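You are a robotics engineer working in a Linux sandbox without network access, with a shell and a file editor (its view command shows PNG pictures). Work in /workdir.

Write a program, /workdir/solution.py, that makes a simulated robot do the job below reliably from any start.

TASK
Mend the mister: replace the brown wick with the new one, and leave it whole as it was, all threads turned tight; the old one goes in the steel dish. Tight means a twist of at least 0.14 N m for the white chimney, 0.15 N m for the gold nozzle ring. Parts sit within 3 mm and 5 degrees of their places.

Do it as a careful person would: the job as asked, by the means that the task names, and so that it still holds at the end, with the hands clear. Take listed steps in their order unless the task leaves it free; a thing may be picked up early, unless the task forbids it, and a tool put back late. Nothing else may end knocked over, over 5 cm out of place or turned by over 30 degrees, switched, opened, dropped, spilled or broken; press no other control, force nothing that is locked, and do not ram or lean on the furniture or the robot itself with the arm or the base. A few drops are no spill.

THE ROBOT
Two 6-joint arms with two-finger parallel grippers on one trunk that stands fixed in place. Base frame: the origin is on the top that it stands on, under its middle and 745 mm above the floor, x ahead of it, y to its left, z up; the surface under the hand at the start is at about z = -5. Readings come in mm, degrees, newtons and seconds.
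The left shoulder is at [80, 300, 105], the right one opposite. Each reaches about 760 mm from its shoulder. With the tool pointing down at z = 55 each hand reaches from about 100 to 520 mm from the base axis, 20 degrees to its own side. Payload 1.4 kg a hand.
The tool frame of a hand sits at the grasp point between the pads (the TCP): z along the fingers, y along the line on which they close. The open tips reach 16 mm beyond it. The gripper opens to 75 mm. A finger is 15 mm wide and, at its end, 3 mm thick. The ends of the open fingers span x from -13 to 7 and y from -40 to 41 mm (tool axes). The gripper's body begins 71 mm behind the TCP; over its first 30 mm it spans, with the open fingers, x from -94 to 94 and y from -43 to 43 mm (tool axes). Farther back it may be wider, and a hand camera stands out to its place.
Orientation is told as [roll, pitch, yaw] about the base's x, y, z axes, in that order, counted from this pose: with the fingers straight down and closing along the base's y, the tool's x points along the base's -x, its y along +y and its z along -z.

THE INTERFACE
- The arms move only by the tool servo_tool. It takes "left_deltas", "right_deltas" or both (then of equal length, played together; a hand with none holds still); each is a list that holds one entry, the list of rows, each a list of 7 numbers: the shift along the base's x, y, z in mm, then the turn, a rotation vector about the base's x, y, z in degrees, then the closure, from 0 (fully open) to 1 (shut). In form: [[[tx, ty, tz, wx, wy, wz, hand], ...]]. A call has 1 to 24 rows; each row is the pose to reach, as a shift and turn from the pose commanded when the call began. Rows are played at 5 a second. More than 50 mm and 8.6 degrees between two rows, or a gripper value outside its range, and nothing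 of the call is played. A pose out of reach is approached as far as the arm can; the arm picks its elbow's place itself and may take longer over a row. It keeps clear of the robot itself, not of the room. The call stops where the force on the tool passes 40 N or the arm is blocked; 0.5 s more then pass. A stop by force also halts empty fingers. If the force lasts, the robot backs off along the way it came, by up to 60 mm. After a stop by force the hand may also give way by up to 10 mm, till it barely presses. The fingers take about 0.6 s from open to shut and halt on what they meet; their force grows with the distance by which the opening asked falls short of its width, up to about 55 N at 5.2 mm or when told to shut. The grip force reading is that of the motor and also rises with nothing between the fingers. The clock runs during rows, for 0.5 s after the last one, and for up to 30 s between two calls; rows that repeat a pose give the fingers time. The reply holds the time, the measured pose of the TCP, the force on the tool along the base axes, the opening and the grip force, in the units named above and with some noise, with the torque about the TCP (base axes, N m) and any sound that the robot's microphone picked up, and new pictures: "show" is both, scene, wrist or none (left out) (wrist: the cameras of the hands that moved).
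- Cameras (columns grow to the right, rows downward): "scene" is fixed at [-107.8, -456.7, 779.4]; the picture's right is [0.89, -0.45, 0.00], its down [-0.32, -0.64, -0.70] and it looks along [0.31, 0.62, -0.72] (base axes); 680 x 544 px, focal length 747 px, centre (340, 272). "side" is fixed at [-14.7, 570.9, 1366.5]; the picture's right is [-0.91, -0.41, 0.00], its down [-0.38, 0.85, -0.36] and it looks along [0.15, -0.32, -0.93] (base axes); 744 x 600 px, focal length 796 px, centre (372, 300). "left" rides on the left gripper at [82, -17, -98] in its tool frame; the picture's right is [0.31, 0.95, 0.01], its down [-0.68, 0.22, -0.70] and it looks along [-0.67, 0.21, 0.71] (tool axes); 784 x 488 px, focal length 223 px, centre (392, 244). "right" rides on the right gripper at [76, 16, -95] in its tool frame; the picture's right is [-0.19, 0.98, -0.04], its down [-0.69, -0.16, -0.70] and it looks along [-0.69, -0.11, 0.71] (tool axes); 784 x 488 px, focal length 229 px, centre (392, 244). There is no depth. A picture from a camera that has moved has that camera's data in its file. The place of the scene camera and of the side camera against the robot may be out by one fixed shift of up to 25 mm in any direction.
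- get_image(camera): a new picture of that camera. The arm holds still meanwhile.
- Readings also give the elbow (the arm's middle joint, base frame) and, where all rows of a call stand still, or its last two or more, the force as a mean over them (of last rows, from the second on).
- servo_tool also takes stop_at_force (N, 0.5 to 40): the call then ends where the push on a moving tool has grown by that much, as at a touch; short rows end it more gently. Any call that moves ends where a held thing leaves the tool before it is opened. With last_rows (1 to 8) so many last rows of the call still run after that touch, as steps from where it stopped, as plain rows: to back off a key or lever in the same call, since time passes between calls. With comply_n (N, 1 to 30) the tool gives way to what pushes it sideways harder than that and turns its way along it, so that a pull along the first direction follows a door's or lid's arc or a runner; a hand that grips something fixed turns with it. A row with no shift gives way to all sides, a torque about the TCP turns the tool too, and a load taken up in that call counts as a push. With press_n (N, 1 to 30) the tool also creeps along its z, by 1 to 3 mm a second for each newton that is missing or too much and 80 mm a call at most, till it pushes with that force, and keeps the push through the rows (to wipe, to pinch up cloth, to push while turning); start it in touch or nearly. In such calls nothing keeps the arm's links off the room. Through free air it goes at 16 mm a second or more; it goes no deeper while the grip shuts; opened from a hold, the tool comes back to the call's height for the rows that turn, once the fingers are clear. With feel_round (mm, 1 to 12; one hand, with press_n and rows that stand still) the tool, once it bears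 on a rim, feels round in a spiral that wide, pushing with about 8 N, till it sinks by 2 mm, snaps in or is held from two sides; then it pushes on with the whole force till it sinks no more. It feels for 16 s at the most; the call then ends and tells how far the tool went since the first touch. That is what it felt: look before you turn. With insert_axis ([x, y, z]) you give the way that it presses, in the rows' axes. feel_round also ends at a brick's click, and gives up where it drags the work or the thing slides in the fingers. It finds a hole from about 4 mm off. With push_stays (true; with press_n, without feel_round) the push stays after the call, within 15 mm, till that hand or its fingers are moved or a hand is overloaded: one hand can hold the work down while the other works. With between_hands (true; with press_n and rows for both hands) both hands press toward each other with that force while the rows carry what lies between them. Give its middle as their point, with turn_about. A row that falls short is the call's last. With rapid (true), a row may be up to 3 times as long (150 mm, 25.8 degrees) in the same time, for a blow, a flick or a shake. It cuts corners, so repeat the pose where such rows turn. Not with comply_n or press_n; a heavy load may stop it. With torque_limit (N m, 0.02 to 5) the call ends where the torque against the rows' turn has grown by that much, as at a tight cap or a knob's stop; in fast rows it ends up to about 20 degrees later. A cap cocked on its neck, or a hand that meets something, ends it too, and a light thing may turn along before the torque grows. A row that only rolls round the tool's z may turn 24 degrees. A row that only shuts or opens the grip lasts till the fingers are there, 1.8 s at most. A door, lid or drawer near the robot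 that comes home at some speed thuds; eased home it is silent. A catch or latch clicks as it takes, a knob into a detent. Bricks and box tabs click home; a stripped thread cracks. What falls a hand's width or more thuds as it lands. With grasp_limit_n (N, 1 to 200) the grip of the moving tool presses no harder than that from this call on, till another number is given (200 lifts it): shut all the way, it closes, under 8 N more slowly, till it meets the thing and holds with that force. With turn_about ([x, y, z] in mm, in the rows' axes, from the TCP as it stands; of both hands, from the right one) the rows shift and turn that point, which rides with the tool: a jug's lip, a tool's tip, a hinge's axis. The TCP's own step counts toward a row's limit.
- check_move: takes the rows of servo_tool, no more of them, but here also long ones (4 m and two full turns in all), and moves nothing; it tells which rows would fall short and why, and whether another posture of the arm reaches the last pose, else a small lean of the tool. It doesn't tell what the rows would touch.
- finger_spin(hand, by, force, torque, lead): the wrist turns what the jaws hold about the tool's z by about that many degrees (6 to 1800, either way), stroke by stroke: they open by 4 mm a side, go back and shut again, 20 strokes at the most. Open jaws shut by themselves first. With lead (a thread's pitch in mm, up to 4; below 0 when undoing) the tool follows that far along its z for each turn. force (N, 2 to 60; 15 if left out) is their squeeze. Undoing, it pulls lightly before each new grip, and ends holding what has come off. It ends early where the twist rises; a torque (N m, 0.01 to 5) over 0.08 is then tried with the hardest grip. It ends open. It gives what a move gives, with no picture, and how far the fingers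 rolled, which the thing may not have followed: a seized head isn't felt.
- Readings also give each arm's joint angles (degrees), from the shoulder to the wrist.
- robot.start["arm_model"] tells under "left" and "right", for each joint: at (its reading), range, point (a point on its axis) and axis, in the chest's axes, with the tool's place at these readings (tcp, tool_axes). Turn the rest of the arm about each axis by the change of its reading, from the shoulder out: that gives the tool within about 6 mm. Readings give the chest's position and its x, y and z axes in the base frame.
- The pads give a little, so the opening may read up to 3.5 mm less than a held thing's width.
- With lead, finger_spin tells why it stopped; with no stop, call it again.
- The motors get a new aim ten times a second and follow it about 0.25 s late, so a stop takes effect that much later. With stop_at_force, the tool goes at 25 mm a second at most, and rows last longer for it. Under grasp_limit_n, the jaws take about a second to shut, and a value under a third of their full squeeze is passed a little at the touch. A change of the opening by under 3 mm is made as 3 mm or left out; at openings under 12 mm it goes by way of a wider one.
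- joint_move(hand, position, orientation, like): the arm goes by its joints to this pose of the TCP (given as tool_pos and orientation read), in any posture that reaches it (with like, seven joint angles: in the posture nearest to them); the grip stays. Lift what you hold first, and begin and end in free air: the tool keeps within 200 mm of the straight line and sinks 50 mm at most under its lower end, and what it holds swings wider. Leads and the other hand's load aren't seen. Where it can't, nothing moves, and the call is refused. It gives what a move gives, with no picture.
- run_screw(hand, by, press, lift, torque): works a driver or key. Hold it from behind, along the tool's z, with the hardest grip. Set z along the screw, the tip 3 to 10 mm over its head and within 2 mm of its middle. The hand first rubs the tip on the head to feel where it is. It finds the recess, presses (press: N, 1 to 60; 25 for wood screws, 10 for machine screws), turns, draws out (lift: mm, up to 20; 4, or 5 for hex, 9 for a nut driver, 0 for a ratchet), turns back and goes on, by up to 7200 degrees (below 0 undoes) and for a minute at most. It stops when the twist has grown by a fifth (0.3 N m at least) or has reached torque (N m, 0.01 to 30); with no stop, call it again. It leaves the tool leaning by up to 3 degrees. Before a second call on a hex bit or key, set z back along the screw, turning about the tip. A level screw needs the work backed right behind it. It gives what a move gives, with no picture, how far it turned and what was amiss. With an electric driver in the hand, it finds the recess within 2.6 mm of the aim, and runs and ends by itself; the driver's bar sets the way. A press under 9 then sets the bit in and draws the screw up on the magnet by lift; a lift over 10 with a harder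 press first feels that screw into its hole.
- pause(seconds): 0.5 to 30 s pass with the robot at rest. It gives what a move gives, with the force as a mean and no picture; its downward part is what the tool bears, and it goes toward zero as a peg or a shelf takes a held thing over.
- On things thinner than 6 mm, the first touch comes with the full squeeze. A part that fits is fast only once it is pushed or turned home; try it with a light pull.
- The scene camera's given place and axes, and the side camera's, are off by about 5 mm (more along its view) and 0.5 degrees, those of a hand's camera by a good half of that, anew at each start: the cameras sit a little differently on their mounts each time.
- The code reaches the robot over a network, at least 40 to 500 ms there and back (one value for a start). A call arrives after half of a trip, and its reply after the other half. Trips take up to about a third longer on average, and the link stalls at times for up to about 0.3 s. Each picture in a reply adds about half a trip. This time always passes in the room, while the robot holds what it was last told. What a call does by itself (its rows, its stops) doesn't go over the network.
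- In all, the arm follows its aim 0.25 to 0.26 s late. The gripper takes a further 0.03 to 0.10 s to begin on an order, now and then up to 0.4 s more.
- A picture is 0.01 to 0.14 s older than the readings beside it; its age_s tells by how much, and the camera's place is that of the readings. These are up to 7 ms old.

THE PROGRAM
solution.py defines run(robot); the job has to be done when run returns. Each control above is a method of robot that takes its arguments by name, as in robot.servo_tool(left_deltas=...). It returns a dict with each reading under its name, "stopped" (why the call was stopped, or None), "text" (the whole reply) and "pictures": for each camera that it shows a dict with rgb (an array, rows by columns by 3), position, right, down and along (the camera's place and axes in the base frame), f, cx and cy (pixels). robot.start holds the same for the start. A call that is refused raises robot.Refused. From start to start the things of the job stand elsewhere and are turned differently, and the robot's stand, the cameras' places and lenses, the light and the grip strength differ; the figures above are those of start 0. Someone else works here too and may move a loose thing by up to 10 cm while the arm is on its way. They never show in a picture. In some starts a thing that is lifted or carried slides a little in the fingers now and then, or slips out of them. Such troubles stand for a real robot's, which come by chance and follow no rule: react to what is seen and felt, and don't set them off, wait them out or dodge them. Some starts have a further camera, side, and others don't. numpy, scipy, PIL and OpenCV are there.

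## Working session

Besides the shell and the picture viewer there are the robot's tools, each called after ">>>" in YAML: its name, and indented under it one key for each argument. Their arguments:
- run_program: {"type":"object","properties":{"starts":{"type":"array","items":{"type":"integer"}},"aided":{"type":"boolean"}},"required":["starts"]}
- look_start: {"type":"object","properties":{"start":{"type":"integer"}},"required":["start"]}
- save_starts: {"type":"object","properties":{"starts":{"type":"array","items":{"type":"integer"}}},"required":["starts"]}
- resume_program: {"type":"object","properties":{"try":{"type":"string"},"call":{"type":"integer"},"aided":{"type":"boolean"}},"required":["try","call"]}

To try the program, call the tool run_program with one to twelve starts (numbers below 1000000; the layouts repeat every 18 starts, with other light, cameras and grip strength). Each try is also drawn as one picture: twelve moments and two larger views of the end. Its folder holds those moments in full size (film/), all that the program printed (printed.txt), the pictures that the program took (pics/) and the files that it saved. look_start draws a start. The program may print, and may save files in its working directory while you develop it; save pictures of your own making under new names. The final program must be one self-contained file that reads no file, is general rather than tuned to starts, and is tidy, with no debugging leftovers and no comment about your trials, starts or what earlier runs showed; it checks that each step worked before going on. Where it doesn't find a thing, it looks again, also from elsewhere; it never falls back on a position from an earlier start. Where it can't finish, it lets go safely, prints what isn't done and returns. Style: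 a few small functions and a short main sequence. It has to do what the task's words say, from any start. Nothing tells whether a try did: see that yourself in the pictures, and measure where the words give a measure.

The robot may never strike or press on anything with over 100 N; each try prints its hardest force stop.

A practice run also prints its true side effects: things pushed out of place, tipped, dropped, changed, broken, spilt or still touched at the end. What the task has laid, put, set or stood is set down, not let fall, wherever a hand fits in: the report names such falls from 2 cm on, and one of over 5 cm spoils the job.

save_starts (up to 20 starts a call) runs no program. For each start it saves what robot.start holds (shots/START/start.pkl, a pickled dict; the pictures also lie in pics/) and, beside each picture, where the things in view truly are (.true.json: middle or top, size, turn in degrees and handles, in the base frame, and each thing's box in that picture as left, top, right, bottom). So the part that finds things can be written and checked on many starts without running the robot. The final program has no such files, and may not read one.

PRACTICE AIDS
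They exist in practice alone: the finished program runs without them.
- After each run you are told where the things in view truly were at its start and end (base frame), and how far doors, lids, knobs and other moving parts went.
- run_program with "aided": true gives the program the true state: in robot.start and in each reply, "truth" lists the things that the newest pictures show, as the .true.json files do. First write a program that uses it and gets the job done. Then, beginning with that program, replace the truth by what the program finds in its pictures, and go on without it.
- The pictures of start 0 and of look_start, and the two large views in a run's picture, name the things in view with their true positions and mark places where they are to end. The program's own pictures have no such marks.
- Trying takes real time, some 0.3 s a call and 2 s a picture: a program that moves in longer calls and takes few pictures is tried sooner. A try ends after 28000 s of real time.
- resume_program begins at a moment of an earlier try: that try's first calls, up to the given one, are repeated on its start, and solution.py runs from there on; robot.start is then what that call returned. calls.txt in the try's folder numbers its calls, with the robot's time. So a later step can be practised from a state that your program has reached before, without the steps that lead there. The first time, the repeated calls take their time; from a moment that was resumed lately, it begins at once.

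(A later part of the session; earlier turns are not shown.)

```bash
cd /workdir && cat src/c_vision.py
```

```text
# ---------------------------------------------------------------- pictures and outline fitting

CELL = 3.0


class View:
    """A picture with its camera. Pixels marked in `hidden` are left out of every fit."""

    def __init__(self, picture):
        self.rgb = np.asarray(picture["rgb"], np.float32)
        self.eye = np.array(picture["position"], float)
        self.axes = np.array([picture[k] for k in ("right", "down", "along")], float)
        self.f, self.centre = picture["f"], np.array([picture["cx"], picture["cy"]]) - 0.5
        self.tone = cv2.GaussianBlur(np.log(self.rgb + 25), (0, 0), 0.6)
        self.hidden = np.zeros(self.rgb.shape[:2], np.uint8)
        self.maps = {}

    def project(self, points):
        d = (points - self.eye) @ self.axes.T
        return self.centre + self.f * d[..., :2] / np.maximum(d[..., 2:], 1e-3)

    def ground(self, uv, z):
        """Where the rays through pixels meet the level z."""
        uv = (np.asarray(uv, float) - self.centre) / self.f
        ray = uv @ self.axes[:2] + self.axes[2]
        return self.eye + ray * (z - self.eye[2]) / np.minimum(ray[..., 2:], -1e-3)

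    def normals(self, points, tangents):
        t = unit(self.project(points + 0.05 * tangents) - self.project(points))
        return np.stack([t[..., 1], -t[..., 0]], -1)

    def read(self, image, uv):
        """Nearest pixel values, and whether each pixel is in sight."""
        h, w = self.hidden.shape
        u, v = np.moveaxis(np.clip(uv + 0.5, 0, [w - 1, h - 1]).astype(np.int32), -1, 0)
        return image[v, u], (u > 2) & (u < w - 3) & (v > 2) & (v < h - 3) & (self.hidden[v, u] == 0)

    def hide(self, points, grow=2):
        """Mark the convex hull of points as hidden."""
        points = points[(points - self.eye) @ self.axes[2] > 5]
        if len(points) > 2:
            hull = cv2.convexHull(np.clip(self.project(points), -9000, 9000).round().astype(np.int32))
            cv2.fillConvexPoly(self.hidden, hull, 1)
            cv2.polylines(self.hidden, [hull], True, 1, 2 * grow + 1)

    def hide_balls(self, balls):
        for *centre, radius in balls:
            self.hide(centre + radius * unit(grid(*[(-1, 0, 1)] * 3)))

    def overhead(self, z):
        """The picture laid flat on level z, as seen from far above, CELL mm to a pixel."""
        top = View({"rgb": np.zeros((500, 500, 3)), "position": [150, 0, z + 1e5], "right": [1, 0, 0],
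                    "down": [0, -1, 0], "along": -UP, "f": 1e5 / CELL, "cx": 250, "cy": 250})
        uv = self.project(top.ground(grid(np.arange(500), np.arange(500))[:, ::-1], z)).reshape(500, 500, 2)
        soft = cv2.GaussianBlur(self.tone, (0, 0), 0.7)
        top.tone = cv2.remap(soft, np.float32(np.clip(uv, -9, 9000)), None, cv2.INTER_LINEAR, borderMode=cv2.BORDER_REPLICATE)
        top.hidden = np.uint8(~self.read(self.hidden, uv)[1])
        return top

    @cached_property
    def colours(self):
        """Darkness and warmth, blurred."""
        tone = cv2.GaussianBlur(self.tone, (0, 0), 5)
        return np.dstack([-tone.mean(2), 1.5 * (tone[..., 0] - tone[..., 2])])

    def edge_map(self, blur):
        """Edge strength (0 to 1) along the doubled angle of the gradient."""
        if blur not in self.maps:
            gx, gy = (cv2.Sobel(self.tone, cv2.CV_32F, *d, scale=1 / 8) for d in ((1, 0), (0, 1)))
            xx, yy, xy = (gx * gx).sum(2), (gy * gy).sum(2), (gx * gy).sum(2)
            floor = 4 * np.median((xx + yy)[self.hidden == 0][::7].tolist() + [0]) + 0.03 ** 2
            field = np.dstack([xx - yy, 2 * xy]) / (xx + yy + floor)[..., None]
            self.maps[blur] = cv2.GaussianBlur(field, (0, 0), blur)
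        return self.maps[blur]

    def match(self, uv, normals, blur):
        """Mean agreement of the picture's edges with sets of outline pixels (last axis but one)."""
        field, seen = self.read(self.edge_map(blur), uv)
        nx, ny = normals[..., 0], normals[..., 1]
        agree = field[..., 0] * (nx * nx - ny * ny) + field[..., 1] * 2 * nx * ny
        return (agree * seen).sum(-1) / np.maximum(seen.sum(-1), 0.6 * seen.shape[-1])

    def snap(self, uv, normals, reach, brighter=False):
        """Distance along each normal to the best edge within reach, and its strength."""
        t = np.arange(-reach - 1, reach + 1.01, 0.5)
        line = uv[:, None] + t[:, None] * normals[:, None]
        beside = (normals[:, ::-1] * [-1, 1])[:, None]
        values = sum(cv2.remap(self.tone, (line + k * beside).astype(np.float32), None, cv2.INTER_CUBIC,
                               borderMode=cv2.BORDER_REPLICATE) for k in (-1, 0, 1)) / 3
        slope = values[:, 2:] - values[:, :-2]
        g = np.maximum(slope.mean(2), 0) * 1.7 if brighter else np.linalg.norm(slope, axis=2)
        peak = (g[:, 1:-1] >= g[:, :-2]) & (g[:, 1:-1] > g[:, 2:])
        k = (peak * np.sqrt(g[:, 1:-1]) * np.exp(-0.5 * (t[2:-2] / reach) ** 2)).argmax(1)
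        i = np.arange(len(uv))
        a, b, c = g[i, k], g[i, k + 1], g[i, k + 2]
        return t[k + 2] + 0.25 * np.clip((a - c) / np.minimum(a - 2 * b + c, -1e-9), -1, 1), b * peak[i, k]

    def outline(self, body, others=(), gap=2.5):
        """Outline points, about gap pixels apart, that neither the body nor the others hide, with normals."""
        points, tangents = body.outline(self.eye)
        keep = np.unique(np.floor(self.project(points) / gap) @ [1, 1e5], return_index=True)[1]
        points, tangents = points[keep], tangents[keep]
        ray = points[:, None] + np.geomspace(1.5, 120, 26)[:, None] * unit(self.eye - points)[:, None]
        free = ~body.holds(ray).any(1)
        for other in others:
            free &= ~other.holds(ray, 1.0).any(1)
        return points[free], self.normals(points[free], tangents[free])

    def pull(self, points, normals, reach, brighter=False):
        """Per outline point in sight: pixels to its edge, weight, and pixels per mm of shift."""
        uv = self.project(points)
        seen = self.read(self.hidden, uv)[1]
        if seen.sum() < 8:
            return np.zeros((0, 3)), np.zeros(0), np.zeros(0), np.zeros((0, 3))
        points, normals, uv = points[seen], normals[seen], uv[seen]
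        miss, strength = self.snap(uv, normals, reach, brighter)
        slope = np.stack([((self.project(points + 0.1 * e) - uv) * normals).sum(1) for e in np.eye(3)], 1)
        return points, miss, np.clip((strength - 0.015) / 0.08, 0, 1), 10 * slope


def robust_step(jacobian, miss, weight, reach, prior, offset):
    """One step of reweighted least squares; `prior` rows pull `offset` towards zero."""
    step = np.zeros(jacobian.shape[1])
    for _ in range(4):
        w = weight / (1 + ((miss - jacobian @ step) / (0.15 + 0.25 * reach)) ** 2) ** 2
        info = jacobian.T * w @ jacobian + prior.T @ prior
        step = np.linalg.solve(info, jacobian.T * w @ miss - prior.T @ offset)
    return step


def refine(view, body, guess, slack, lean, others):
    """Fit a body to a picture's edges; slack (mm, per axis) and lean tie it to the guess.

    Returns the share of its outline that was found, less the strain on that tie, and the body.
    """
    prior = np.zeros((6, 6))
    prior[:3, :3], prior[3:, 3:] = slack, np.eye(3) / np.radians(lean)
    for reach in (3, 2.5, 2, 1.5, 1.5):
        points, miss, weight, slope = view.pull(*view.outline(body, others), reach)
        if len(points) == 0:
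            return 0.0, guess
        offset = prior @ np.r_[body.middle - guess.middle, np.cross(guess.axis, body.axis)]
        step = robust_step(np.c_[slope, np.cross(points - body.middle, slope)], miss, weight, reach, prior, offset)
        body = body.shifted(step[:3], np.degrees(step[3:]))
    return np.mean((np.abs(miss) < 0.9) * np.minimum(2 * weight, 1)) - 0.004 * offset @ offset, body


def sweep(view, body, radius, others):
    """The likeliest places for a body within radius of where it is, on its own level."""
    step = max(2.0, 2 * np.linalg.norm(body.middle - view.eye) / view.f)
    fine = grid(*[np.arange(-6, 7) * step] * 2, [0])
    n = int(radius / (13 * step) + 0.5)
    found = []
    for patch in grid(*[np.arange(-n, n + 1) * 13 * step] * 2, [0]):
        points, normals = view.outline(body.shifted(patch), others, 4)
        if len(points) > 8:
            score = view.match(view.project(points + fine[:, None]), normals, 2)
            found.append((score.max(), patch + fine[score.argmax()]))
    return [body.shifted(shift) for _, shift in sorted(found, key=lambda f: -f[0])[:3]]


def locate(view, guess, slack=(6, 6, 4), lean=2.0, others=(), axes=np.eye(3), radius=0):
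    """Find a body near a guess, or up to radius beside it: (share of the outline found, body)."""
    tie = axes.T / np.array(slack, float)[:, None]
    fits = [(0.0, guess)]
    for start in sweep(view, guess, radius, others) if radius else [guess]:
        points, normals = view.outline(start, others, 3.5)
        if len(points) < 8:
            continue
        ray, depth = unit(start.middle - view.eye), np.linalg.norm(start.middle - view.eye)
        across = swing(view.axes[2], ray) @ view.axes[:2].T * 1.5 * depth / view.f
        n = min(int(2 * max(slack) / np.linalg.norm(across[:, 0])) + 1, 9)
        shifts = grid(*[np.arange(-n, n + 1)] * 2) @ across.T
        moves = view.project(start.middle + shifts) - view.project(start.middle)
        leans = grid(*[np.linspace(-1.5, 1.5, 1 + 2 * int(lean / 2)) * lean * (lean >= 2)] * 2) @ swing(UP, start.axis)[:, :2].T
        tries = []
        for by in leans:
            for along in np.arange(-2, 3) * min(slack):
                uv = view.project((points - start.middle) @ rot(by).T + start.middle + along * ray)
                score = view.match(uv + moves[:, None], normals, 1.2)
                score -= 0.004 * (((shifts + along * ray) @ tie.T) ** 2).sum(1) + 0.004 * by @ by / lean ** 2
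                tries.append((score.max(), start.shifted(shifts[score.argmax()] + along * ray, by)))
        fits += [refine(view, body, start, tie, lean, others) for _, body in sorted(tries, key=lambda t: -t[0])[:5]]
    return max(fits, key=lambda f: f[0])


def finger_outline(width):
    points, tangents = [], []
    for side in (1, -1):
        corners = (FINGER + [0, width / 2, 0]) * [1, side, 1]
        for a, b, n in zip(corners, corners[1:], (12, 4, 2, 10, 10)):
            points.append(a + (b - a) * np.linspace(0, 1, n + 2)[1:-1, None])
            tangents.append(np.tile(side * unit(b - a), (n, 1)))
    return np.vstack(points), np.vstack(tangents)


def mount_error(view, tool, turn, width):
    """How far a hand camera sits from its given place (tool axes), from its open fingers."""
    points, tangents = finger_outline(width)
    points, tangents = points @ turn.T + tool, tangents @ turn.T
    normals = view.normals(points, tangents)
    shifts = grid(*[np.arange(-9, 9.1, 1.5)] * 3)
    uv = view.project(points + shifts[:, None])
    grey = view.tone.mean(2)
    contrast = view.read(grey, uv + 2 * normals)[0] - view.read(grey, uv - 2 * normals)[0]
    shift = shifts[np.minimum(contrast, 0.4).mean(1).argmax()]
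    for reach in (4, 3, 2, 1.5):
        _, miss, weight, slope = view.pull(points + shift, normals, reach, brighter=True)
        shift = shift + robust_step(slope, miss, weight, reach, np.eye(3) / 8, shift / 8)
    return -shift @ turn


def hide_hand(view, tool, turn, width):
    back = [[-27, 6.7, -13], [-27, 0, -13], [6.8, 0, -13]]
    tip = np.vstack([FINGER[1:5], [[-5.7, 2.3, 14.9]], back])
    root = np.vstack([FINGER[4:5], back, grid([-70, 8], [0, 30], [-56])])
    for piece in (tip, root):
        for side in (1, -1):
            view.hide((piece + [0, width / 2, 0]) * [1, side, 1] @ turn.T + tool)
    view.hide(grid([-90, -5], [-48, 48], [-62, -130]) @ turn.T + tool)
```

```bash
cd /workdir && cat src/d_arm.py src/e_hand.py src/f_find.py
```

```text
# ---------------------------------------------------------------- kinematics and clearance

LINK_BALLS = 14
POLE = (([0, 0, -50], [0, 0, 40], 60), ([0, 0, 70], [-175, 0, 560], 26))  # the trunk's post: rods


class Arm:
    """The geometry of one arm. Joint angles come as arrays of n by 6."""

    def __init__(self, start, side):
        model, chest = start["arm_model"][side], np.array(start["chest position"])
        self.used = np.ptp(model["range"], axis=1) > 0
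        self.at, self.range, self.points, self.axes = (
            np.array(model[key], float)[self.used] for key in ("at", "range", "point", "axis"))
        self.points += chest
        self.base = self.points[0] * [1, 1, 0]
        self.tcp, self.turn = chest + model["tcp"], rot(rotvec(np.transpose(model["tool_axes"])))

    def chain(self, q):
        """Tool position and axes, and a point and the axis of each joint."""
        turn, shift = np.tile(np.eye(3), (len(q), 1, 1)), np.zeros((len(q), 3))
        points, axes = [], []
        for point, axis, by in zip(self.points, unit(self.axes), (q - self.at).T):
            points.append(turn @ point + shift)
            axes.append(turn @ axis)
            turn = turn @ rot(by[:, None] * axis)
            shift = points[-1] - turn @ point
        return turn @ self.tcp + shift, turn @ self.turn, np.stack(points, 1), np.stack(axes, 1)

    def solve(self, p, turn, limits, seed=None):
        """Joint angles for tool poses, and how far each pose is missed."""
        turn = np.reshape(turn, (-1, 3, 3))
        p = np.broadcast_to(p, (len(turn), 3))
        q = np.tile((0, 20, 80, 60, 90, 0) if seed is None else seed, (len(p), 1)).astype(float)
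        if seed is None:
            q[:, 0] = -bearing(p - 150 * turn[:, :, 2] - self.base)
        for _ in range(25):
            tool, axes, points, joints = self.chain(q)
            miss = np.c_[p - tool, 3.5 * rotvec(turn @ axes.transpose(0, 2, 1))]
            if np.abs(miss).max() < 0.02:
                break
            slope = np.concatenate([np.radians(np.cross(joints, tool[:, None] - points)), 3.5 * joints], 2)
            step = np.linalg.solve(slope @ slope.transpose(0, 2, 1) + 0.02 * np.eye(6), slope @ miss[..., None])[..., 0]
            q = np.clip(q + step / np.maximum(np.abs(step).max(1, keepdims=True) / 25, 1), *limits.T)
        return q, np.linalg.norm(miss, axis=1)

    def balls(self, q, carried):
        """Balls (x, y, z, radius) that cover the links, then those carried in the tool frame."""
        p, turn, points, axes = self.chain(q)
        shoulder, elbow, wrist = points[:, 1], points[:, 2], points[:, 3]
        hump = elbow + 60 * np.cross(unit(wrist - elbow), axes[:, 2]) + 0.15 * (wrist - elbow)
        centres = [a + (b - a) * t for a, b in ((shoulder, elbow), (hump, wrist)) for t in np.linspace(0, 1, 6)]
        centres += [points[:, 4] + axes[:, 4] * out for out in (-35, 15)]
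        links = np.concatenate([np.stack(centres, 1), np.full((len(q), LINK_BALLS, 1), 42)], 2)
        carried = np.tile(carried, (len(q), 1, 1))
        carried[..., :3] = carried[..., :3] @ turn.transpose(0, 2, 1) + p[:, None]
        return np.concatenate([links, carried], 1)


def gripper_balls(width, camera):
    """Balls (x, y, z, radius) in the tool frame that cover a gripper and its camera."""
    finger = np.array([[0, 0, 9, 7], [-5, 1, -2, 12], [-12, 4, -20, 19], [-22, 11, -48, 28]], float)
    body = [[-44, 0, -85, 50], [-44, 0, -125, 42], [25, camera[1] / 2, -120, 20], [*(camera + [6, 0, -9]), 28]]
    return np.vstack([(finger + [0, width / 2, 0, 0]) * [1, side, 1, 1] for side in (1, -1)] + [body])


def rod_distance(points, a, b):
    along = np.clip(((points - a) * (b - a)).sum(-1) / ((b - a) ** 2).sum(-1), 0, 1)
    return np.linalg.norm(points - a - along[..., None] * (b - a), axis=-1)


class Room:
    """What is known of the things on the table."""

    def __init__(self):
        self.table = -5.0
        self.floor = 300.0  # nothing may go lower than this over unexplored table
        self.leaflet = None  # foot centre and axes
        self.things = {}

    def distance(self, points, skip=()):
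        """A lower bound of the distance from points to the table, the post and the things."""
        gaps = [points[..., 2] - max(self.table, self.floor)]
        gaps += [rod_distance(points, np.array(a), np.array(b)) - r for a, b, r in POLE]
        if self.leaflet:
            u, n, z = np.moveaxis((points - self.leaflet[0]) @ self.leaflet[1], -1, 0)
            gaps.append(np.max([np.abs(u) - 210, n - 97, z - 265, -(n + 96) * 0.89 + z * 0.45], 0) - 12)
        for name, body in self.things.items():
            if name not in skip:
                r, z = body.local(points)
                for shape in body.shapes:
                    out = np.maximum([r - shape.radius, z - shape.top, shape.foot - z], 0)
                    gaps.append(body.scale * np.linalg.norm(out, axis=0))
        return np.min(gaps, 0)


# ---------------------------------------------------------------- moving a hand

class Hand:
    """One arm with its gripper and camera. Poses are readings corrected by the joint offsets."""

    def __init__(self, robot, side, room):
        self.robot, self.side, self.room, self.other = robot, side, room, None
        self.arm = Arm(robot.start, side)
        self.offset = np.zeros(6)
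        self.friction = np.array([0.1, 0.15, 0.2, 0.55, 0.35, 0.5])  # degrees by which each joint trails
        self.slack = np.zeros(6)
        self.closure = 0.0
        self.held = None  # the body in the fingers, in the tool frame
        self.note(robot.start)
        view = View(robot.start["pictures"][side])
        self.mount = mount_error(view, self.p, self.turn, self.width)
        self.camera = (view.eye - self.p) @ self.turn + self.mount
        self.camera_axes = view.axes @ self.turn

    def note(self, reply):
        self.reply = reply
        self.width = self.read("width")
        turn = Rotation.from_euler("xyz", self.read("orientation"), degrees=True).as_matrix() @ DOWN
        seed = self.read("joint angles")[self.arm.used]
        self.motors = self.arm.solve(self.read("tool_pos"), turn, self.arm.range + [-5, 5], seed)[0][0]
        self.correct(self.offset)

    def correct(self, offset):
        self.offset, self.q = offset, self.motors + offset
        self.p, self.turn = (x[0] for x in self.arm.chain(self.q[None])[:2])
        self.limits = self.arm.range + [2, -2] + offset[:, None]

    def read(self, name):
        return np.array(self.reply[f"{self.side}_{name}"], float)

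    def view(self):
        view = View(self.robot.get_image(camera=self.side)["pictures"][self.side])
        view.eye, view.axes = self.p + self.turn @ self.camera, self.camera_axes @ self.turn.T
        hide_hand(view, self.p, self.turn, self.width)
        return view

    def servo(self, rows, **options):
        rows = [[*map(float, row), float(self.closure)] for row in rows]
        self.note(self.robot.servo_tool(**{f"{self.side}_deltas": [rows]}, **options))
        return self.reply["stopped"]

    def play(self, path, **options):
        """Run through joint poses, the command leading each joint by its friction. Returns why it stopped."""
        for part in np.array_split(path, -(-len(path) // 23)):
            aims, slack, last = [self.motors + self.slack], self.slack, self.q
            for q in part:
                slack, last = np.clip(slack + 8 * (q - last), -self.friction, self.friction), q
                aims.append(q - self.offset + slack)
            p, turn = self.arm.chain(np.array(aims))[:2]
            rows = np.c_[p[1:] - p[0], rotvec(turn[1:] @ turn[0].T)]
            stopped = self.servo(np.vstack([rows, rows[-1]]), **options)
            self.slack = np.clip(aims[-1] - self.motors, -self.friction, self.friction)
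            if stopped:
                return stopped

    def line(self, p, turn, step=20):
        """Joint poses along the straight way to a tool pose."""
        by = rotvec(turn @ self.turn.T)
        t = np.linspace(0, 1, 2 + int(max(np.linalg.norm(p - self.p) / step, np.linalg.norm(by) / 6)))[1:, None]
        return self.arm.solve(self.p + t * (p - self.p), rot(t * by) @ self.turn, self.limits, self.q)[0]

    def glide(self, p, turn=None, tolerance=0.7, tries=4):
        """Go straight to a pose and take up what the soft joints leave undone."""
        turn = self.turn if turn is None else turn
        for _ in range(tries):
            path = self.line(p, turn)
            if self.play(path):
                raise Failed(f"the {self.side} hand met something: {self.reply['stopped']}")
            (aim,), (axes,) = self.arm.chain(path[-1:])[:2]
            if np.linalg.norm(aim - self.p) < tolerance and angle(axes[:, 2], self.turn[:, 2]) < tolerance:
                break

    def balls(self, q, held=None):
        """Balls round the arm, the gripper and a held body."""
        carried = [gripper_balls(self.width, self.camera)]
        held = held or self.held
        return self.arm.balls(q, np.vstack(carried + [held.balls()] if held else carried))

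    def clearance(self, q, skip=(), held=None):
        """The least distance to the room and to the robot itself, for each joint pose."""
        balls = self.balls(q, held)
        centres, radii = balls[..., :3], balls[..., 3]
        gaps = [self.room.distance(centres[:, 2:], skip) - radii[:, 2:]]
        others = np.vstack([self.other.balls(self.other.q[None])[0], [*(self.other.arm.base + 40 * UP), 55]])
        gaps.append(cdist(centres.reshape(-1, 3), others[:, :3]).__sub__(others[:, 3]).min(1).reshape(radii.shape) - radii)
        for a, b in ((self.arm.base, centres[:, :1]), (centres[:, :1], centres[:, 5:6])):
            gaps.append(rod_distance(centres[:, LINK_BALLS:], a, b) - radii[:, LINK_BALLS:] - 42)
        return np.concatenate(gaps, 1).min(1)

    def between(self, *corners):
        """Joint poses through the corners, close enough together to be rows."""
        parts = []
        for a, b in zip(corners, corners[1:]):
            rows = np.abs(b - a) @ [12, 12, 9, 5, 4, 2] / 45, np.abs(b - a).sum() / 10
            p, turn = self.arm.chain(np.linspace(a, b, 9))[:2]
            rows = (np.linalg.norm(np.diff(p, axis=0), axis=1).max() / 30,
                    np.linalg.norm(rotvec(turn[1:] @ turn[:-1].transpose(0, 2, 1)), axis=1).max() / 6.5)
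            parts.append(np.linspace(a, b, 2 + int(8 * max(rows)))[1:])
        return np.vstack(parts)

    def route(self, goal, margin=25):
        """A short joint path to the goal that keeps clear of things."""
        ends = self.clearance(np.array([self.q, goal]))
        random = np.random.default_rng(0)
        best = (np.inf, None)
        for attempt in range(300):
            corners = np.linspace(self.q, goal, 2 + min(attempt, 1) + attempt // 100)
            noise = random.normal(size=corners[1:-1].shape) * [12, 12, 15, 20, 12, 20] * random.uniform(0.2, 2)
            corners[1:-1] = np.clip(corners[1:-1] + noise, *self.limits.T)
            path = self.between(*corners)
            if len(path) < best[0]:
                gaps = self.clearance(path)
                cost = len(path) + 0.5 * np.maximum(margin - gaps, 0).sum()
                if cost < best[0] and gaps.min() > min(*ends - 3, 10):
                    best = cost, path
            if attempt % 50 == 0 and best[1] is not None and (attempt or gaps.min() > min(*ends - 1, margin)):
                break
        if best[1] is None:
            raise Failed(f"no free way for the {self.side} arm")
        return best[1]

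    def travel(self, goal):
        if self.play(self.route(goal)):
            raise Failed(f"the {self.side} arm met something: {self.reply['stopped']}")

    def open(self, width):
        self.closure = float(np.clip(1 - width / 75, 0, 1))
        self.servo(np.zeros((1, 6)))


# ---------------------------------------------------------------- finding things on the table

# The leaflet's larger drawings: place on its face (across, up), radius, darkness, warmth.
DRAWINGS = np.array([[-149, 195, 42, 1, -1], [-50, 175, 30, 0.35, -0.3], [51, 177, 30, 0.35, -0.3],
                     [152, 172, 26, 0.35, -0.3], [-157, 32, 24, 0.35, -0.3], [-154, 80, 26, 0.8, 1.5],
                     [-55, 52, 22, 0.3, 0.5], [47, 84, 38, 0.8, 1.5], [47, 32, 30, 1, -1], [149, 68, 45, 0.8, 1.5]])
LEAFLET = np.array([[side * 210, *edge] for side in (1, -1) for edge in ((-96, 0), (40, 268), (97, 0))])


def leaflet_scores(view, places, yaw):
    """How well the print shows in a picture with the leaflet at each place."""
    spots = grid(np.linspace(-190, 190, 13), np.linspace(18, 265, 9))
    ink = np.clip((DRAWINGS[:, 2] - cdist(spots, DRAWINGS[:, :2])) / 24 + 0.5, 0, 1) @ DRAWINGS[:, 3:]
    turn = rot(UP * yaw)
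    face = np.c_[spots[:, 0], 0.45 * spots[:, 1] - 96, 0.89 * spots[:, 1]] @ turn.T
    facing = unit(view.eye - places - face.mean(0)) @ turn @ [0, -0.89, 0.45] > 0.15
    colour, seen = view.read(view.colours, view.project(places[facing, None] + face))
    weight = seen[..., None] / np.maximum(seen.sum(1), 1)[:, None, None]
    a, b = (x - (x * weight).sum(1, keepdims=True) for x in (colour, ink))
    ab, aa, bb = ((x * y * weight).sum((1, 2)) for x, y in ((a, b), (a, a), (b, b)))
    scores = np.zeros(len(places))
    scores[facing] = ab / np.sqrt((aa + 0.02) * (bb + 0.05)) * np.sqrt(seen.mean(1))
    return scores


def find_leaflet(views, table, near=None):
    """The leaflet's foot centre and yaw, with a score from 0 up."""
    def best(places, yaws):
        places = np.c_[places, np.full(len(places), table)]
        scores = np.array([np.linalg.norm([np.maximum(leaflet_scores(v, places, yaw), 0) ** 1.5 for v in views], axis=0)
                           for yaw in yaws])
        i, j = np.unravel_index(scores.argmax(), scores.shape)
        return scores[i, j] ** (2 / 3), places[j], yaws[i]

    place, yaw = near or best(grid(np.arange(-500, 800, 24), np.arange(-700, 700, 24)), np.arange(0, 360, 10))[1:]
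    return best(place[:2] + grid(*[np.arange(-48, 49, 6)] * 2), yaw + np.arange(-12, 13, 3))


def warm_spots(view, z, radius):
    """Places on level z that are warmer in colour than their surroundings, the clearest first."""
    top = view.overhead(z)
    warmth, seen = top.tone[..., 0] - top.tone[..., 2], np.float32(top.hidden == 0)
    far = np.linalg.norm(grid(*[np.arange(-40, 41) * CELL] * 2), axis=1).reshape(81, 81) / radius
    means = []
    for zone in (far < 0.8, (far > 1.5) & (far < 2)):
        total, share = (cv2.filter2D(x, -1, np.float32(zone / zone.sum())) for x in (warmth * seen, seen))
        means.append((total / np.maximum(share, 0.01), share))
    score = (means[0][0] - means[1][0]) * np.minimum(1.5 * means[0][1], 1) * (means[1][1] > 0.2)
    v, u = np.nonzero((score == cv2.dilate(score, np.ones((25, 25)))) & (score > 0.12))
    return sorted(zip(score[v, u], top.ground(np.c_[u, v], z)), key=lambda spot: -spot[0])


def find_tray(view, z, sizes, corner):
    """The best rounded rectangle on level z: (score, centre, yaw, size)."""
    top = view.overhead(z)
    field = top.edge_map(1.2) * (top.hidden == 0)[..., None]
    cells = grid(*[np.arange(-36, 37) * CELL] * 2)[:, ::-1] * [1, -1]
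    found = []
    for size in sizes:
        for yaw in range(0, 180, 9):
            out = np.abs(cells @ rot(UP * yaw)[:2, :2]) - np.array(size) / 2 + corner
            gap = (np.linalg.norm(np.maximum(out, 0), axis=1) + np.minimum(out.max(1), 0) - corner).reshape(73, 73)
            gy, gx = np.gradient(gap / CELL)
            rim = np.exp(-(gap / CELL) ** 2)
            score = sum(cv2.filter2D(field[..., i], -1, np.float32(k * rim / rim.sum()))
                        for i, k in enumerate((gx * gx - gy * gy, 2 * gx * gy)))
            _, peak, _, where = cv2.minMaxLoc(score)
            found.append((peak, top.ground(where, z), yaw, size))
    return max(found, key=lambda f: f[0])
```

```bash
cd /workdir && cat exp/log.py exp/e9.py dev_find.py dev_cal.py dev_err.py lay.py viz.py montage.py && python3 lay.py
```

```text
import pickle, time
np.set_printoptions(precision=2, suppress=True, linewidth=200)
LOG = []
class Logged:
    def __init__(s, r): s.r = r; s.start = r.start; s.Refused = r.Refused; LOG.append(('start', {}, r.start))
    def __getattr__(s, n):
        def f(**k):
            r = getattr(s.r, n)(**k); LOG.append((n, k, r)); return r
        return f
def truth(r): return {t['name']: t for t in r.get('truth', [])}
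def main(robot):
    T=truth(robot.start);room=Room();L,Rr=Hand(robot,'left',room),Hand(robot,'right',room);L.other,Rr.other=Rr,L
    t=T['mister tank'];s=t['size'][0]/105;o=np.r_[t['centre'][:2],t['foot_top_z'][0]]
    M=Body((TANK,COVER,RING),o,UP,s);room.things['m']=M
    l=T['mister leaflet'];room.leaflet=(np.r_[l['centre'][:2],o[2]],rot(UP*l['yaw']));room.floor=-5
    for h in (L,Rr):
        a=bearing(h.p-h.arm.base);h.glide(np.r_[h.p[:2],170],tries=1)
        R=rot(UP*a)@rot([0,-35,0])@DOWN
        h.glide(np.r_[h.p[:2],305],R,tries=1);h.glide(h.arm.base+290*heading(a)+305*UP,R,tries=1)
        print(h.side,h.q,h.p,h.mount)
        for j in (-110,0,110):
            h.play(h.between(h.q,np.r_[h.q[:5],j]));h.view()
        h.play(h.between(h.q,np.r_[h.q[:5],0]))
    for c in robot.start['pictures']:
        if c not in('left','right'): robot.get_image(camera=c)
    room.floor=90
    h=min((L,Rr),key=lambda h:np.linalg.norm(h.arm.base-o));rng=np.random.default_rng(1)
    n=1500;Rs=rot(UP*rng.uniform(-180,180,(n,1)))@rot(np.c_[rng.normal(0,10,n),-rng.uniform(-10,45,n),np.zeros(n)])@DOWN
    P=o+np.c_[rng.normal(0,50,(n,2)),rng.uniform(150,260,n)]
    q,miss=h.arm.solve(P,Rs,h.limits);cam=P+Rs@h.camera;d=(M.at(80)-cam);loc=np.einsum('ni,nij->nj',d,Rs)@h.camera_axes.T
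    ok=(miss<.5)&(h.clearance(q)>25)&(np.abs(loc[:,0]/loc[:,2])<.6)&(loc[:,1]/loc[:,2]<-.15)&(loc[:,1]/loc[:,2]>-.7)&(loc[:,2]>0)&(loc[:,2]<240)
    Q=q[ok][:14];Q=Q[np.argsort(Q[:,5])];print(ok.sum())
    for k,g in enumerate(Q):
        t0=time.process_time();h.travel(g);h.view();print(k,h.q-g,h.read('ft_force'),round(time.process_time()-t0,1))
        if k in (4,9):
            for dv in ([0,0,3],[0,0,-3],[2,0,0],[-2,0,0],[0,2,0],[0,-2,0],[0,0,20],[0,0,-20]):
                p,R=h.p+dv,h.turn;E=[]
                for i in range(2): h.glide(p,R,tries=1);E.append(round(float(np.linalg.norm(h.p-p)),1))
                print('   ',dv,E,end='')
            print()
def run(robot):
    try: main(Logged(robot))
    finally: pickle.dump(LOG,open('log.pkl','wb'))
from dev_err import *
from lay import truth
import sys
def startviews(s,st=None):
    st=st or pickle.load(open(f'shots/{s}/start.pkl','rb'));rb=Fake(st);H={k:Hand(rb,k,Room()) for k in('left','right')};V={}
    for k,c in st['pictures'].items():
        if k in H: rb.pic={'pictures':{k:c}};v=H[k].view()
        else: v=View(c)
        for kk,h in H.items():
            if kk!=k: v.hide_balls(h.balls(h.q[None])[0])
            v.hide(h.arm.base+grid([-45,45],[-108,108],[0,15]));v.hide_balls([[*(h.arm.base+55*UP),50]])
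        for a,b,r in POLE: v.hide_balls(np.c_[np.linspace(a,b,20)[10*(r>50):],np.full(20-10*(r>50),r+3)])
        V[k]=v
    return V
if __name__=='__main__':
  for s in range(int(sys.argv[1]),18,2):
    V=startviews(s);T=truth(s);t0=time.time();out=f'{s} '
    for keys in (('scene','left','right'),('scene','left','right','side')):
        q,p,yaw=find_leaflet([V[k] for k in keys],-4);l=T.get('mister leaflet')
        out+='| %.2f %s %d '%(q,(p[:2]-l['centre'][:2]).round() if l else p,(yaw-(l['yaw'] if l else 0)+180)%360-180)
    print(out,[round(float(leaflet_scores(v,p[None],yaw)[0]),2) for v in V.values()],'%.0fs'%(time.time()-t0),flush=True)
  print(list(V))
from viz import *
from sol import *
from scipy.optimize import least_squares
for run in ('runs/011_start8','runs/011_start14'):
    F=pickle.load(open(run+'/fits.pkl','rb'));st=pickle.load(open(run+'/log.pkl','rb'))[0][2];A=Arm(st,F[0][0])
    Q=np.array([f[1] for f in F]);M=np.array([f[2] for f in F]);X=np.array([f[3] for f in F]);G=F[0][4];cam=F[0][6]
    for mode in ('none','off','off+s','off+s+camrot','off+s+camrot+sag'):
        def res(x,raw=False):
            d=x[:6]*('off' in mode);k=1+x[9]/100*('+s' in mode);cr=rot(x[10:13]*('camrot' in mode))
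            p,R,pts,ax=A.chain(Q+d)
            if 'sag' in mode:
                tq=(np.cross(p[:,None]-R[:,None,:,2]*110-R[:,None,:,0]*35-pts,-UP)*ax).sum(2)/100
                p,R,pts,ax=A.chain(Q+d+tq*x[13:19])
            m=(cam+(M-cam)*k)@cr.T;e=p+np.einsum('nij,nj->ni',R,m)-G-x[6:9];t=np.degrees(np.einsum('nij,nj->ni',R,X@cr.T)[:,:2])
            if raw: return e,t
            return np.r_[e.ravel(),t.ravel()*1.5,x[:6]/3,x[9]/5,x[10:13]/1,x[13:]/1]
        x=least_squares(res,np.zeros(19)).x;e,t=res(x,1)
        print(run[-7:],mode,'rms',e.std(0),np.sqrt((t**2).mean(0)),'off',x[:6],'pos',x[6:9],'s%',x[9].round(2),x[10:13],x[13:] if 'sag' in mode else '')
from viz import *
from sol import *
import sys,time
class Fake:
    def __init__(s,st): s.start=st
    def get_image(s,camera): return s.pic
def views(run):
    L=pickle.load(open(run+'/log.pkl','rb'));rb=Fake(L[0][2]);H={s:Hand(rb,s,Room()) for s in('left','right')};last=L[0][2]
    for i,(n,k,r) in enumerate(L):
        if 'left_tool_pos' in r: last=r
        if n=='get_image' and k['camera'] in H:
            h=H[k['camera']];h.note(last);rb.pic=r
            yield i,h,h.view(),r['pictures'][h.side],{t['name']:t for t in r.get('truth',[])}
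def drawn(c,v,bs,size=170,gain=1.7):
    uv=np.vstack([v.project(v.outline(b,[o for o in bs if o is not b])[0]) for b in bs]);uv=uv[v.read(v.hidden,uv)[1]]
    if len(uv)<3: return Image.new('RGB',(2*size,2*size))
    c0=(uv.min(0)+uv.max(0))/2;R=np.ptp(uv,axis=0).max()/2+8;return crop(c,(*(c0-R),*(c0+R)),size/R,[uv],gain)
if __name__=='__main__':
  ims=[]
  for run in sys.argv[1:]:
    out=[]
    for i,h,v,c,T in views(run):
        if i<23 or 'mister tank' not in T: continue
        t=T['mister tank'];g=Body((TANK,COVER,RING),np.r_[t['centre'][:2],t['foot_top_z'][0]],UP,t['size'][0]/105)
        t0=time.time();q,b=locate(v,g,(10,10,8),4,radius=30)
        print(run[-7:],i,'%.2f'%q,'q',h.q.round(0),'d',b.middle-g.middle,'tilt',np.degrees(b.axis[:2]),'%.1fs'%(time.time()-t0))
        out.append((h.side,h.motors,(b.middle-h.p)@h.turn,b.axis@h.turn,g.middle,q,h.camera));ims.append(drawn(c,v,[b],105))
    pickle.dump(out,open(run+'/fits.pkl','wb'))
  montage(ims,'m1.png',7)
import json,glob,numpy as np,pickle
def truth(s):
    T={}
    for f in glob.glob(f'/workdir/shots/{s}/pics/*.true.json'):
        d=json.load(open(f))
        d=d if isinstance(d,list) else d.get('things',d)
        for t in d: T[t['name']]=t
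    return T
if __name__=='__main__':
  for s in range(18):
    T=truth(s);st=pickle.load(open(f'shots/{s}/start.pkl','rb'))
    f=lambda n:(np.round(T[n]['centre'][:2]).astype(int).tolist(),round(T[n]['yaw'])) if n in T else None
    print(s,'s=%.2f'%(T['mister tank']['size'][0]/105),'M',f('mister tank')[0],'W',f('new wick')[0],'St',f('wick stand'),'D',f('steel dish'),'L',f('mister leaflet'),'scene',np.round(st['pictures']['scene']['position']).astype(int).tolist())
import numpy as np, pickle, cv2
from PIL import Image, ImageDraw
from montage import montage
from scipy.spatial.transform import Rotation as Rot
np.set_printoptions(precision=2,suppress=True,linewidth=200)
def proj(c,P):
    d=np.atleast_2d(P)-c['position']; z=d@np.array(c['along'])
    return np.c_[c['cx']+c['f']*(d@np.array(c['right']))/z,c['cy']+c['f']*(d@np.array(c['down']))/z]
def circle(c,r,n=60):
    a=np.linspace(0,2*np.pi,n); return np.c_[c[0]+r*np.cos(a),c[1]+r*np.sin(a),np.full(n,c[2])]
def crop(c,box,k=4,curves=(),gain=1.5):
    x0,y0,x1,y1=map(int,box)
    im=Image.fromarray(np.clip(c['rgb']*float(gain),0,255).astype(np.uint8)).crop((x0,y0,x1,y1)).resize((int((x1-x0)*k),int((y1-y0)*k)),Image.BICUBIC)
    d=ImageDraw.Draw(im)
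    for uv in curves:
        for u,v in uv:
            x,y=(u+.5-x0)*k,(v+.5-y0)*k; d.ellipse((x-.6,y-.6,x+.6,y+.6),fill=(0,255,0))
    return im
def pics(run,cam=None):
    L=pickle.load(open(f'{run}/log.pkl','rb')); out=[];last=None
    for i,(n,k,r) in enumerate(L):
        if 'left_tool_pos' in r: last=r
        for cn,c in r.get('pictures',{}).items():
            if cam is None or cn==cam: out.append(dict(c,i=i,name=cn,read=last,truth={t['name']:t for t in r.get('truth',[])}))
    return out
DOWN=np.diag([-1.,1,-1])
def toolpose(r,side): return np.array(r[side+'_tool_pos'],float),Rot.from_euler('xyz',r[side+'_orientation'],degrees=True).as_matrix()@DOWN
def intool(c,r,side):
    p,R=toolpose(r,side); d=dict(c)
    d['position']=R.T@(np.array(c['position'])-p)
    for k in ('right','down','along'): d[k]=R.T@np.array(c[k])
    return d
import sys
from PIL import Image, ImageDraw
def montage(files,out,cols,scale=1.0,labels=None):
    ims=[Image.open(f).convert('RGB') if isinstance(f,str) else f for f in files]
    w=max(i.width for i in ims);h=max(i.height for i in ims)
    w=int(w*scale);h=int(h*scale)
    rows=(len(ims)+cols-1)//cols
    M=Image.new('RGB',(w*cols,h*rows))
    for k,i in enumerate(ims):
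        i=i.resize((int(i.width*scale),int(i.height*scale)),Image.LANCZOS)
        d=ImageDraw.Draw(i); d.text((3,3),str(labels[k] if labels else k),fill=(255,255,0))
        M.paste(i,((k%cols)*w,(k//cols)*h))
    M.save(out)
0 s=1.00 M [179, 45] W [131, -126] St ([112, -118], -109) D ([289, 498], -84) L ([515, 155], -93) scene [-108, -457, 779]
1 s=1.15 M [295, 314] W [-22, 198] St None D ([574, 295], -151) L ([351, -59], -151) scene [-230, -242, 667]
2 s=1.05 M [339, 163] W [207, 206] St ([180, 214], -143) D ([746, 62], 162) L ([459, -159], 175) scene [-1096, 305, 1504]
3 s=1.13 M [202, 157] W [151, -194] St ([170, -186], -79) D ([171, 442], -81) L ([431, 157], -92) scene [-373, -465, 625]
4 s=1.09 M [140, -49] W [213, -210] St ([198, -227], -95) D ([184, 400], -99) L ([487, 91], -101) scene [-592, -448, 997]
5 s=1.04 M [375, 241] W [162, 167] St ([150, 150], -160) D ([735, 180], 171) L ([454, -116], 174) scene [-71, 37, 620]
6 s=1.08 M [152, 42] W [36, -112] St ([50, -127], -86) D ([249, 414], -106) L ([472, 64], -113) scene [-499, -228, 1140]
7 s=1.06 M [349, 330] W [137, 166] St ([132, 148], -135) D ([647, 317], -179) L ([479, -58], -155) scene [658, 738, 810]
8 s=1.06 M [112, 81] W [-39, -88] St ([-43, -111], -106) D ([211, 494], -133) L ([314, 3], -117) scene [-95, -558, 674]
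9 s=1.14 M [186, 173] W [103, -129] St ([121, -152], -100) D ([214, 432], -144) L ([485, 108], -116) scene [286, -383, 915]
10 s=1.12 M [167, 155] W [116, -103] St ([124, -121], -84) D ([27, 507], -69) L ([400, 233], -66) scene [-562, 492, 700]
11 s=1.06 M [193, 202] W [26, 136] St ([11, 118], -160) D ([628, 164], -169) L ([376, -90], -176) scene [-639, 349, 799]
12 s=1.04 M [145, 75] W [89, -102] St ([105, -120], -81) D ([168, 553], -57) L ([450, 201], -97) scene [-294, -339, 864]
13 s=1.05 M [180, 86] W [145, -54] St ([166, -74], -73) D ([144, 475], -70) L ([447, 242], -99) scene [-272, -512, 688]
14 s=1.05 M [220, -111] W [144, -484] St ([125, -478], -74) D ([157, 130], -78) L ([464, -226], -85) scene [550, 258, 892]
15 s=1.04 M [148, 77] W [127, -95] St ([147, -110], -76) D ([280, 475], -100) L ([526, 121], -98) scene [-406, -756, 805]
16 s=1.11 M [163, 147] W [57, -114] St ([72, -127], -94) D ([177, 518], -90) L ([455, 118], -98) scene [-318, -547, 1143]
17 s=1.10 M [170, -44] W [52, 119] St ([52, 119], 97) D ([192, -467], 76) L None scene [454, 296, 951]
```

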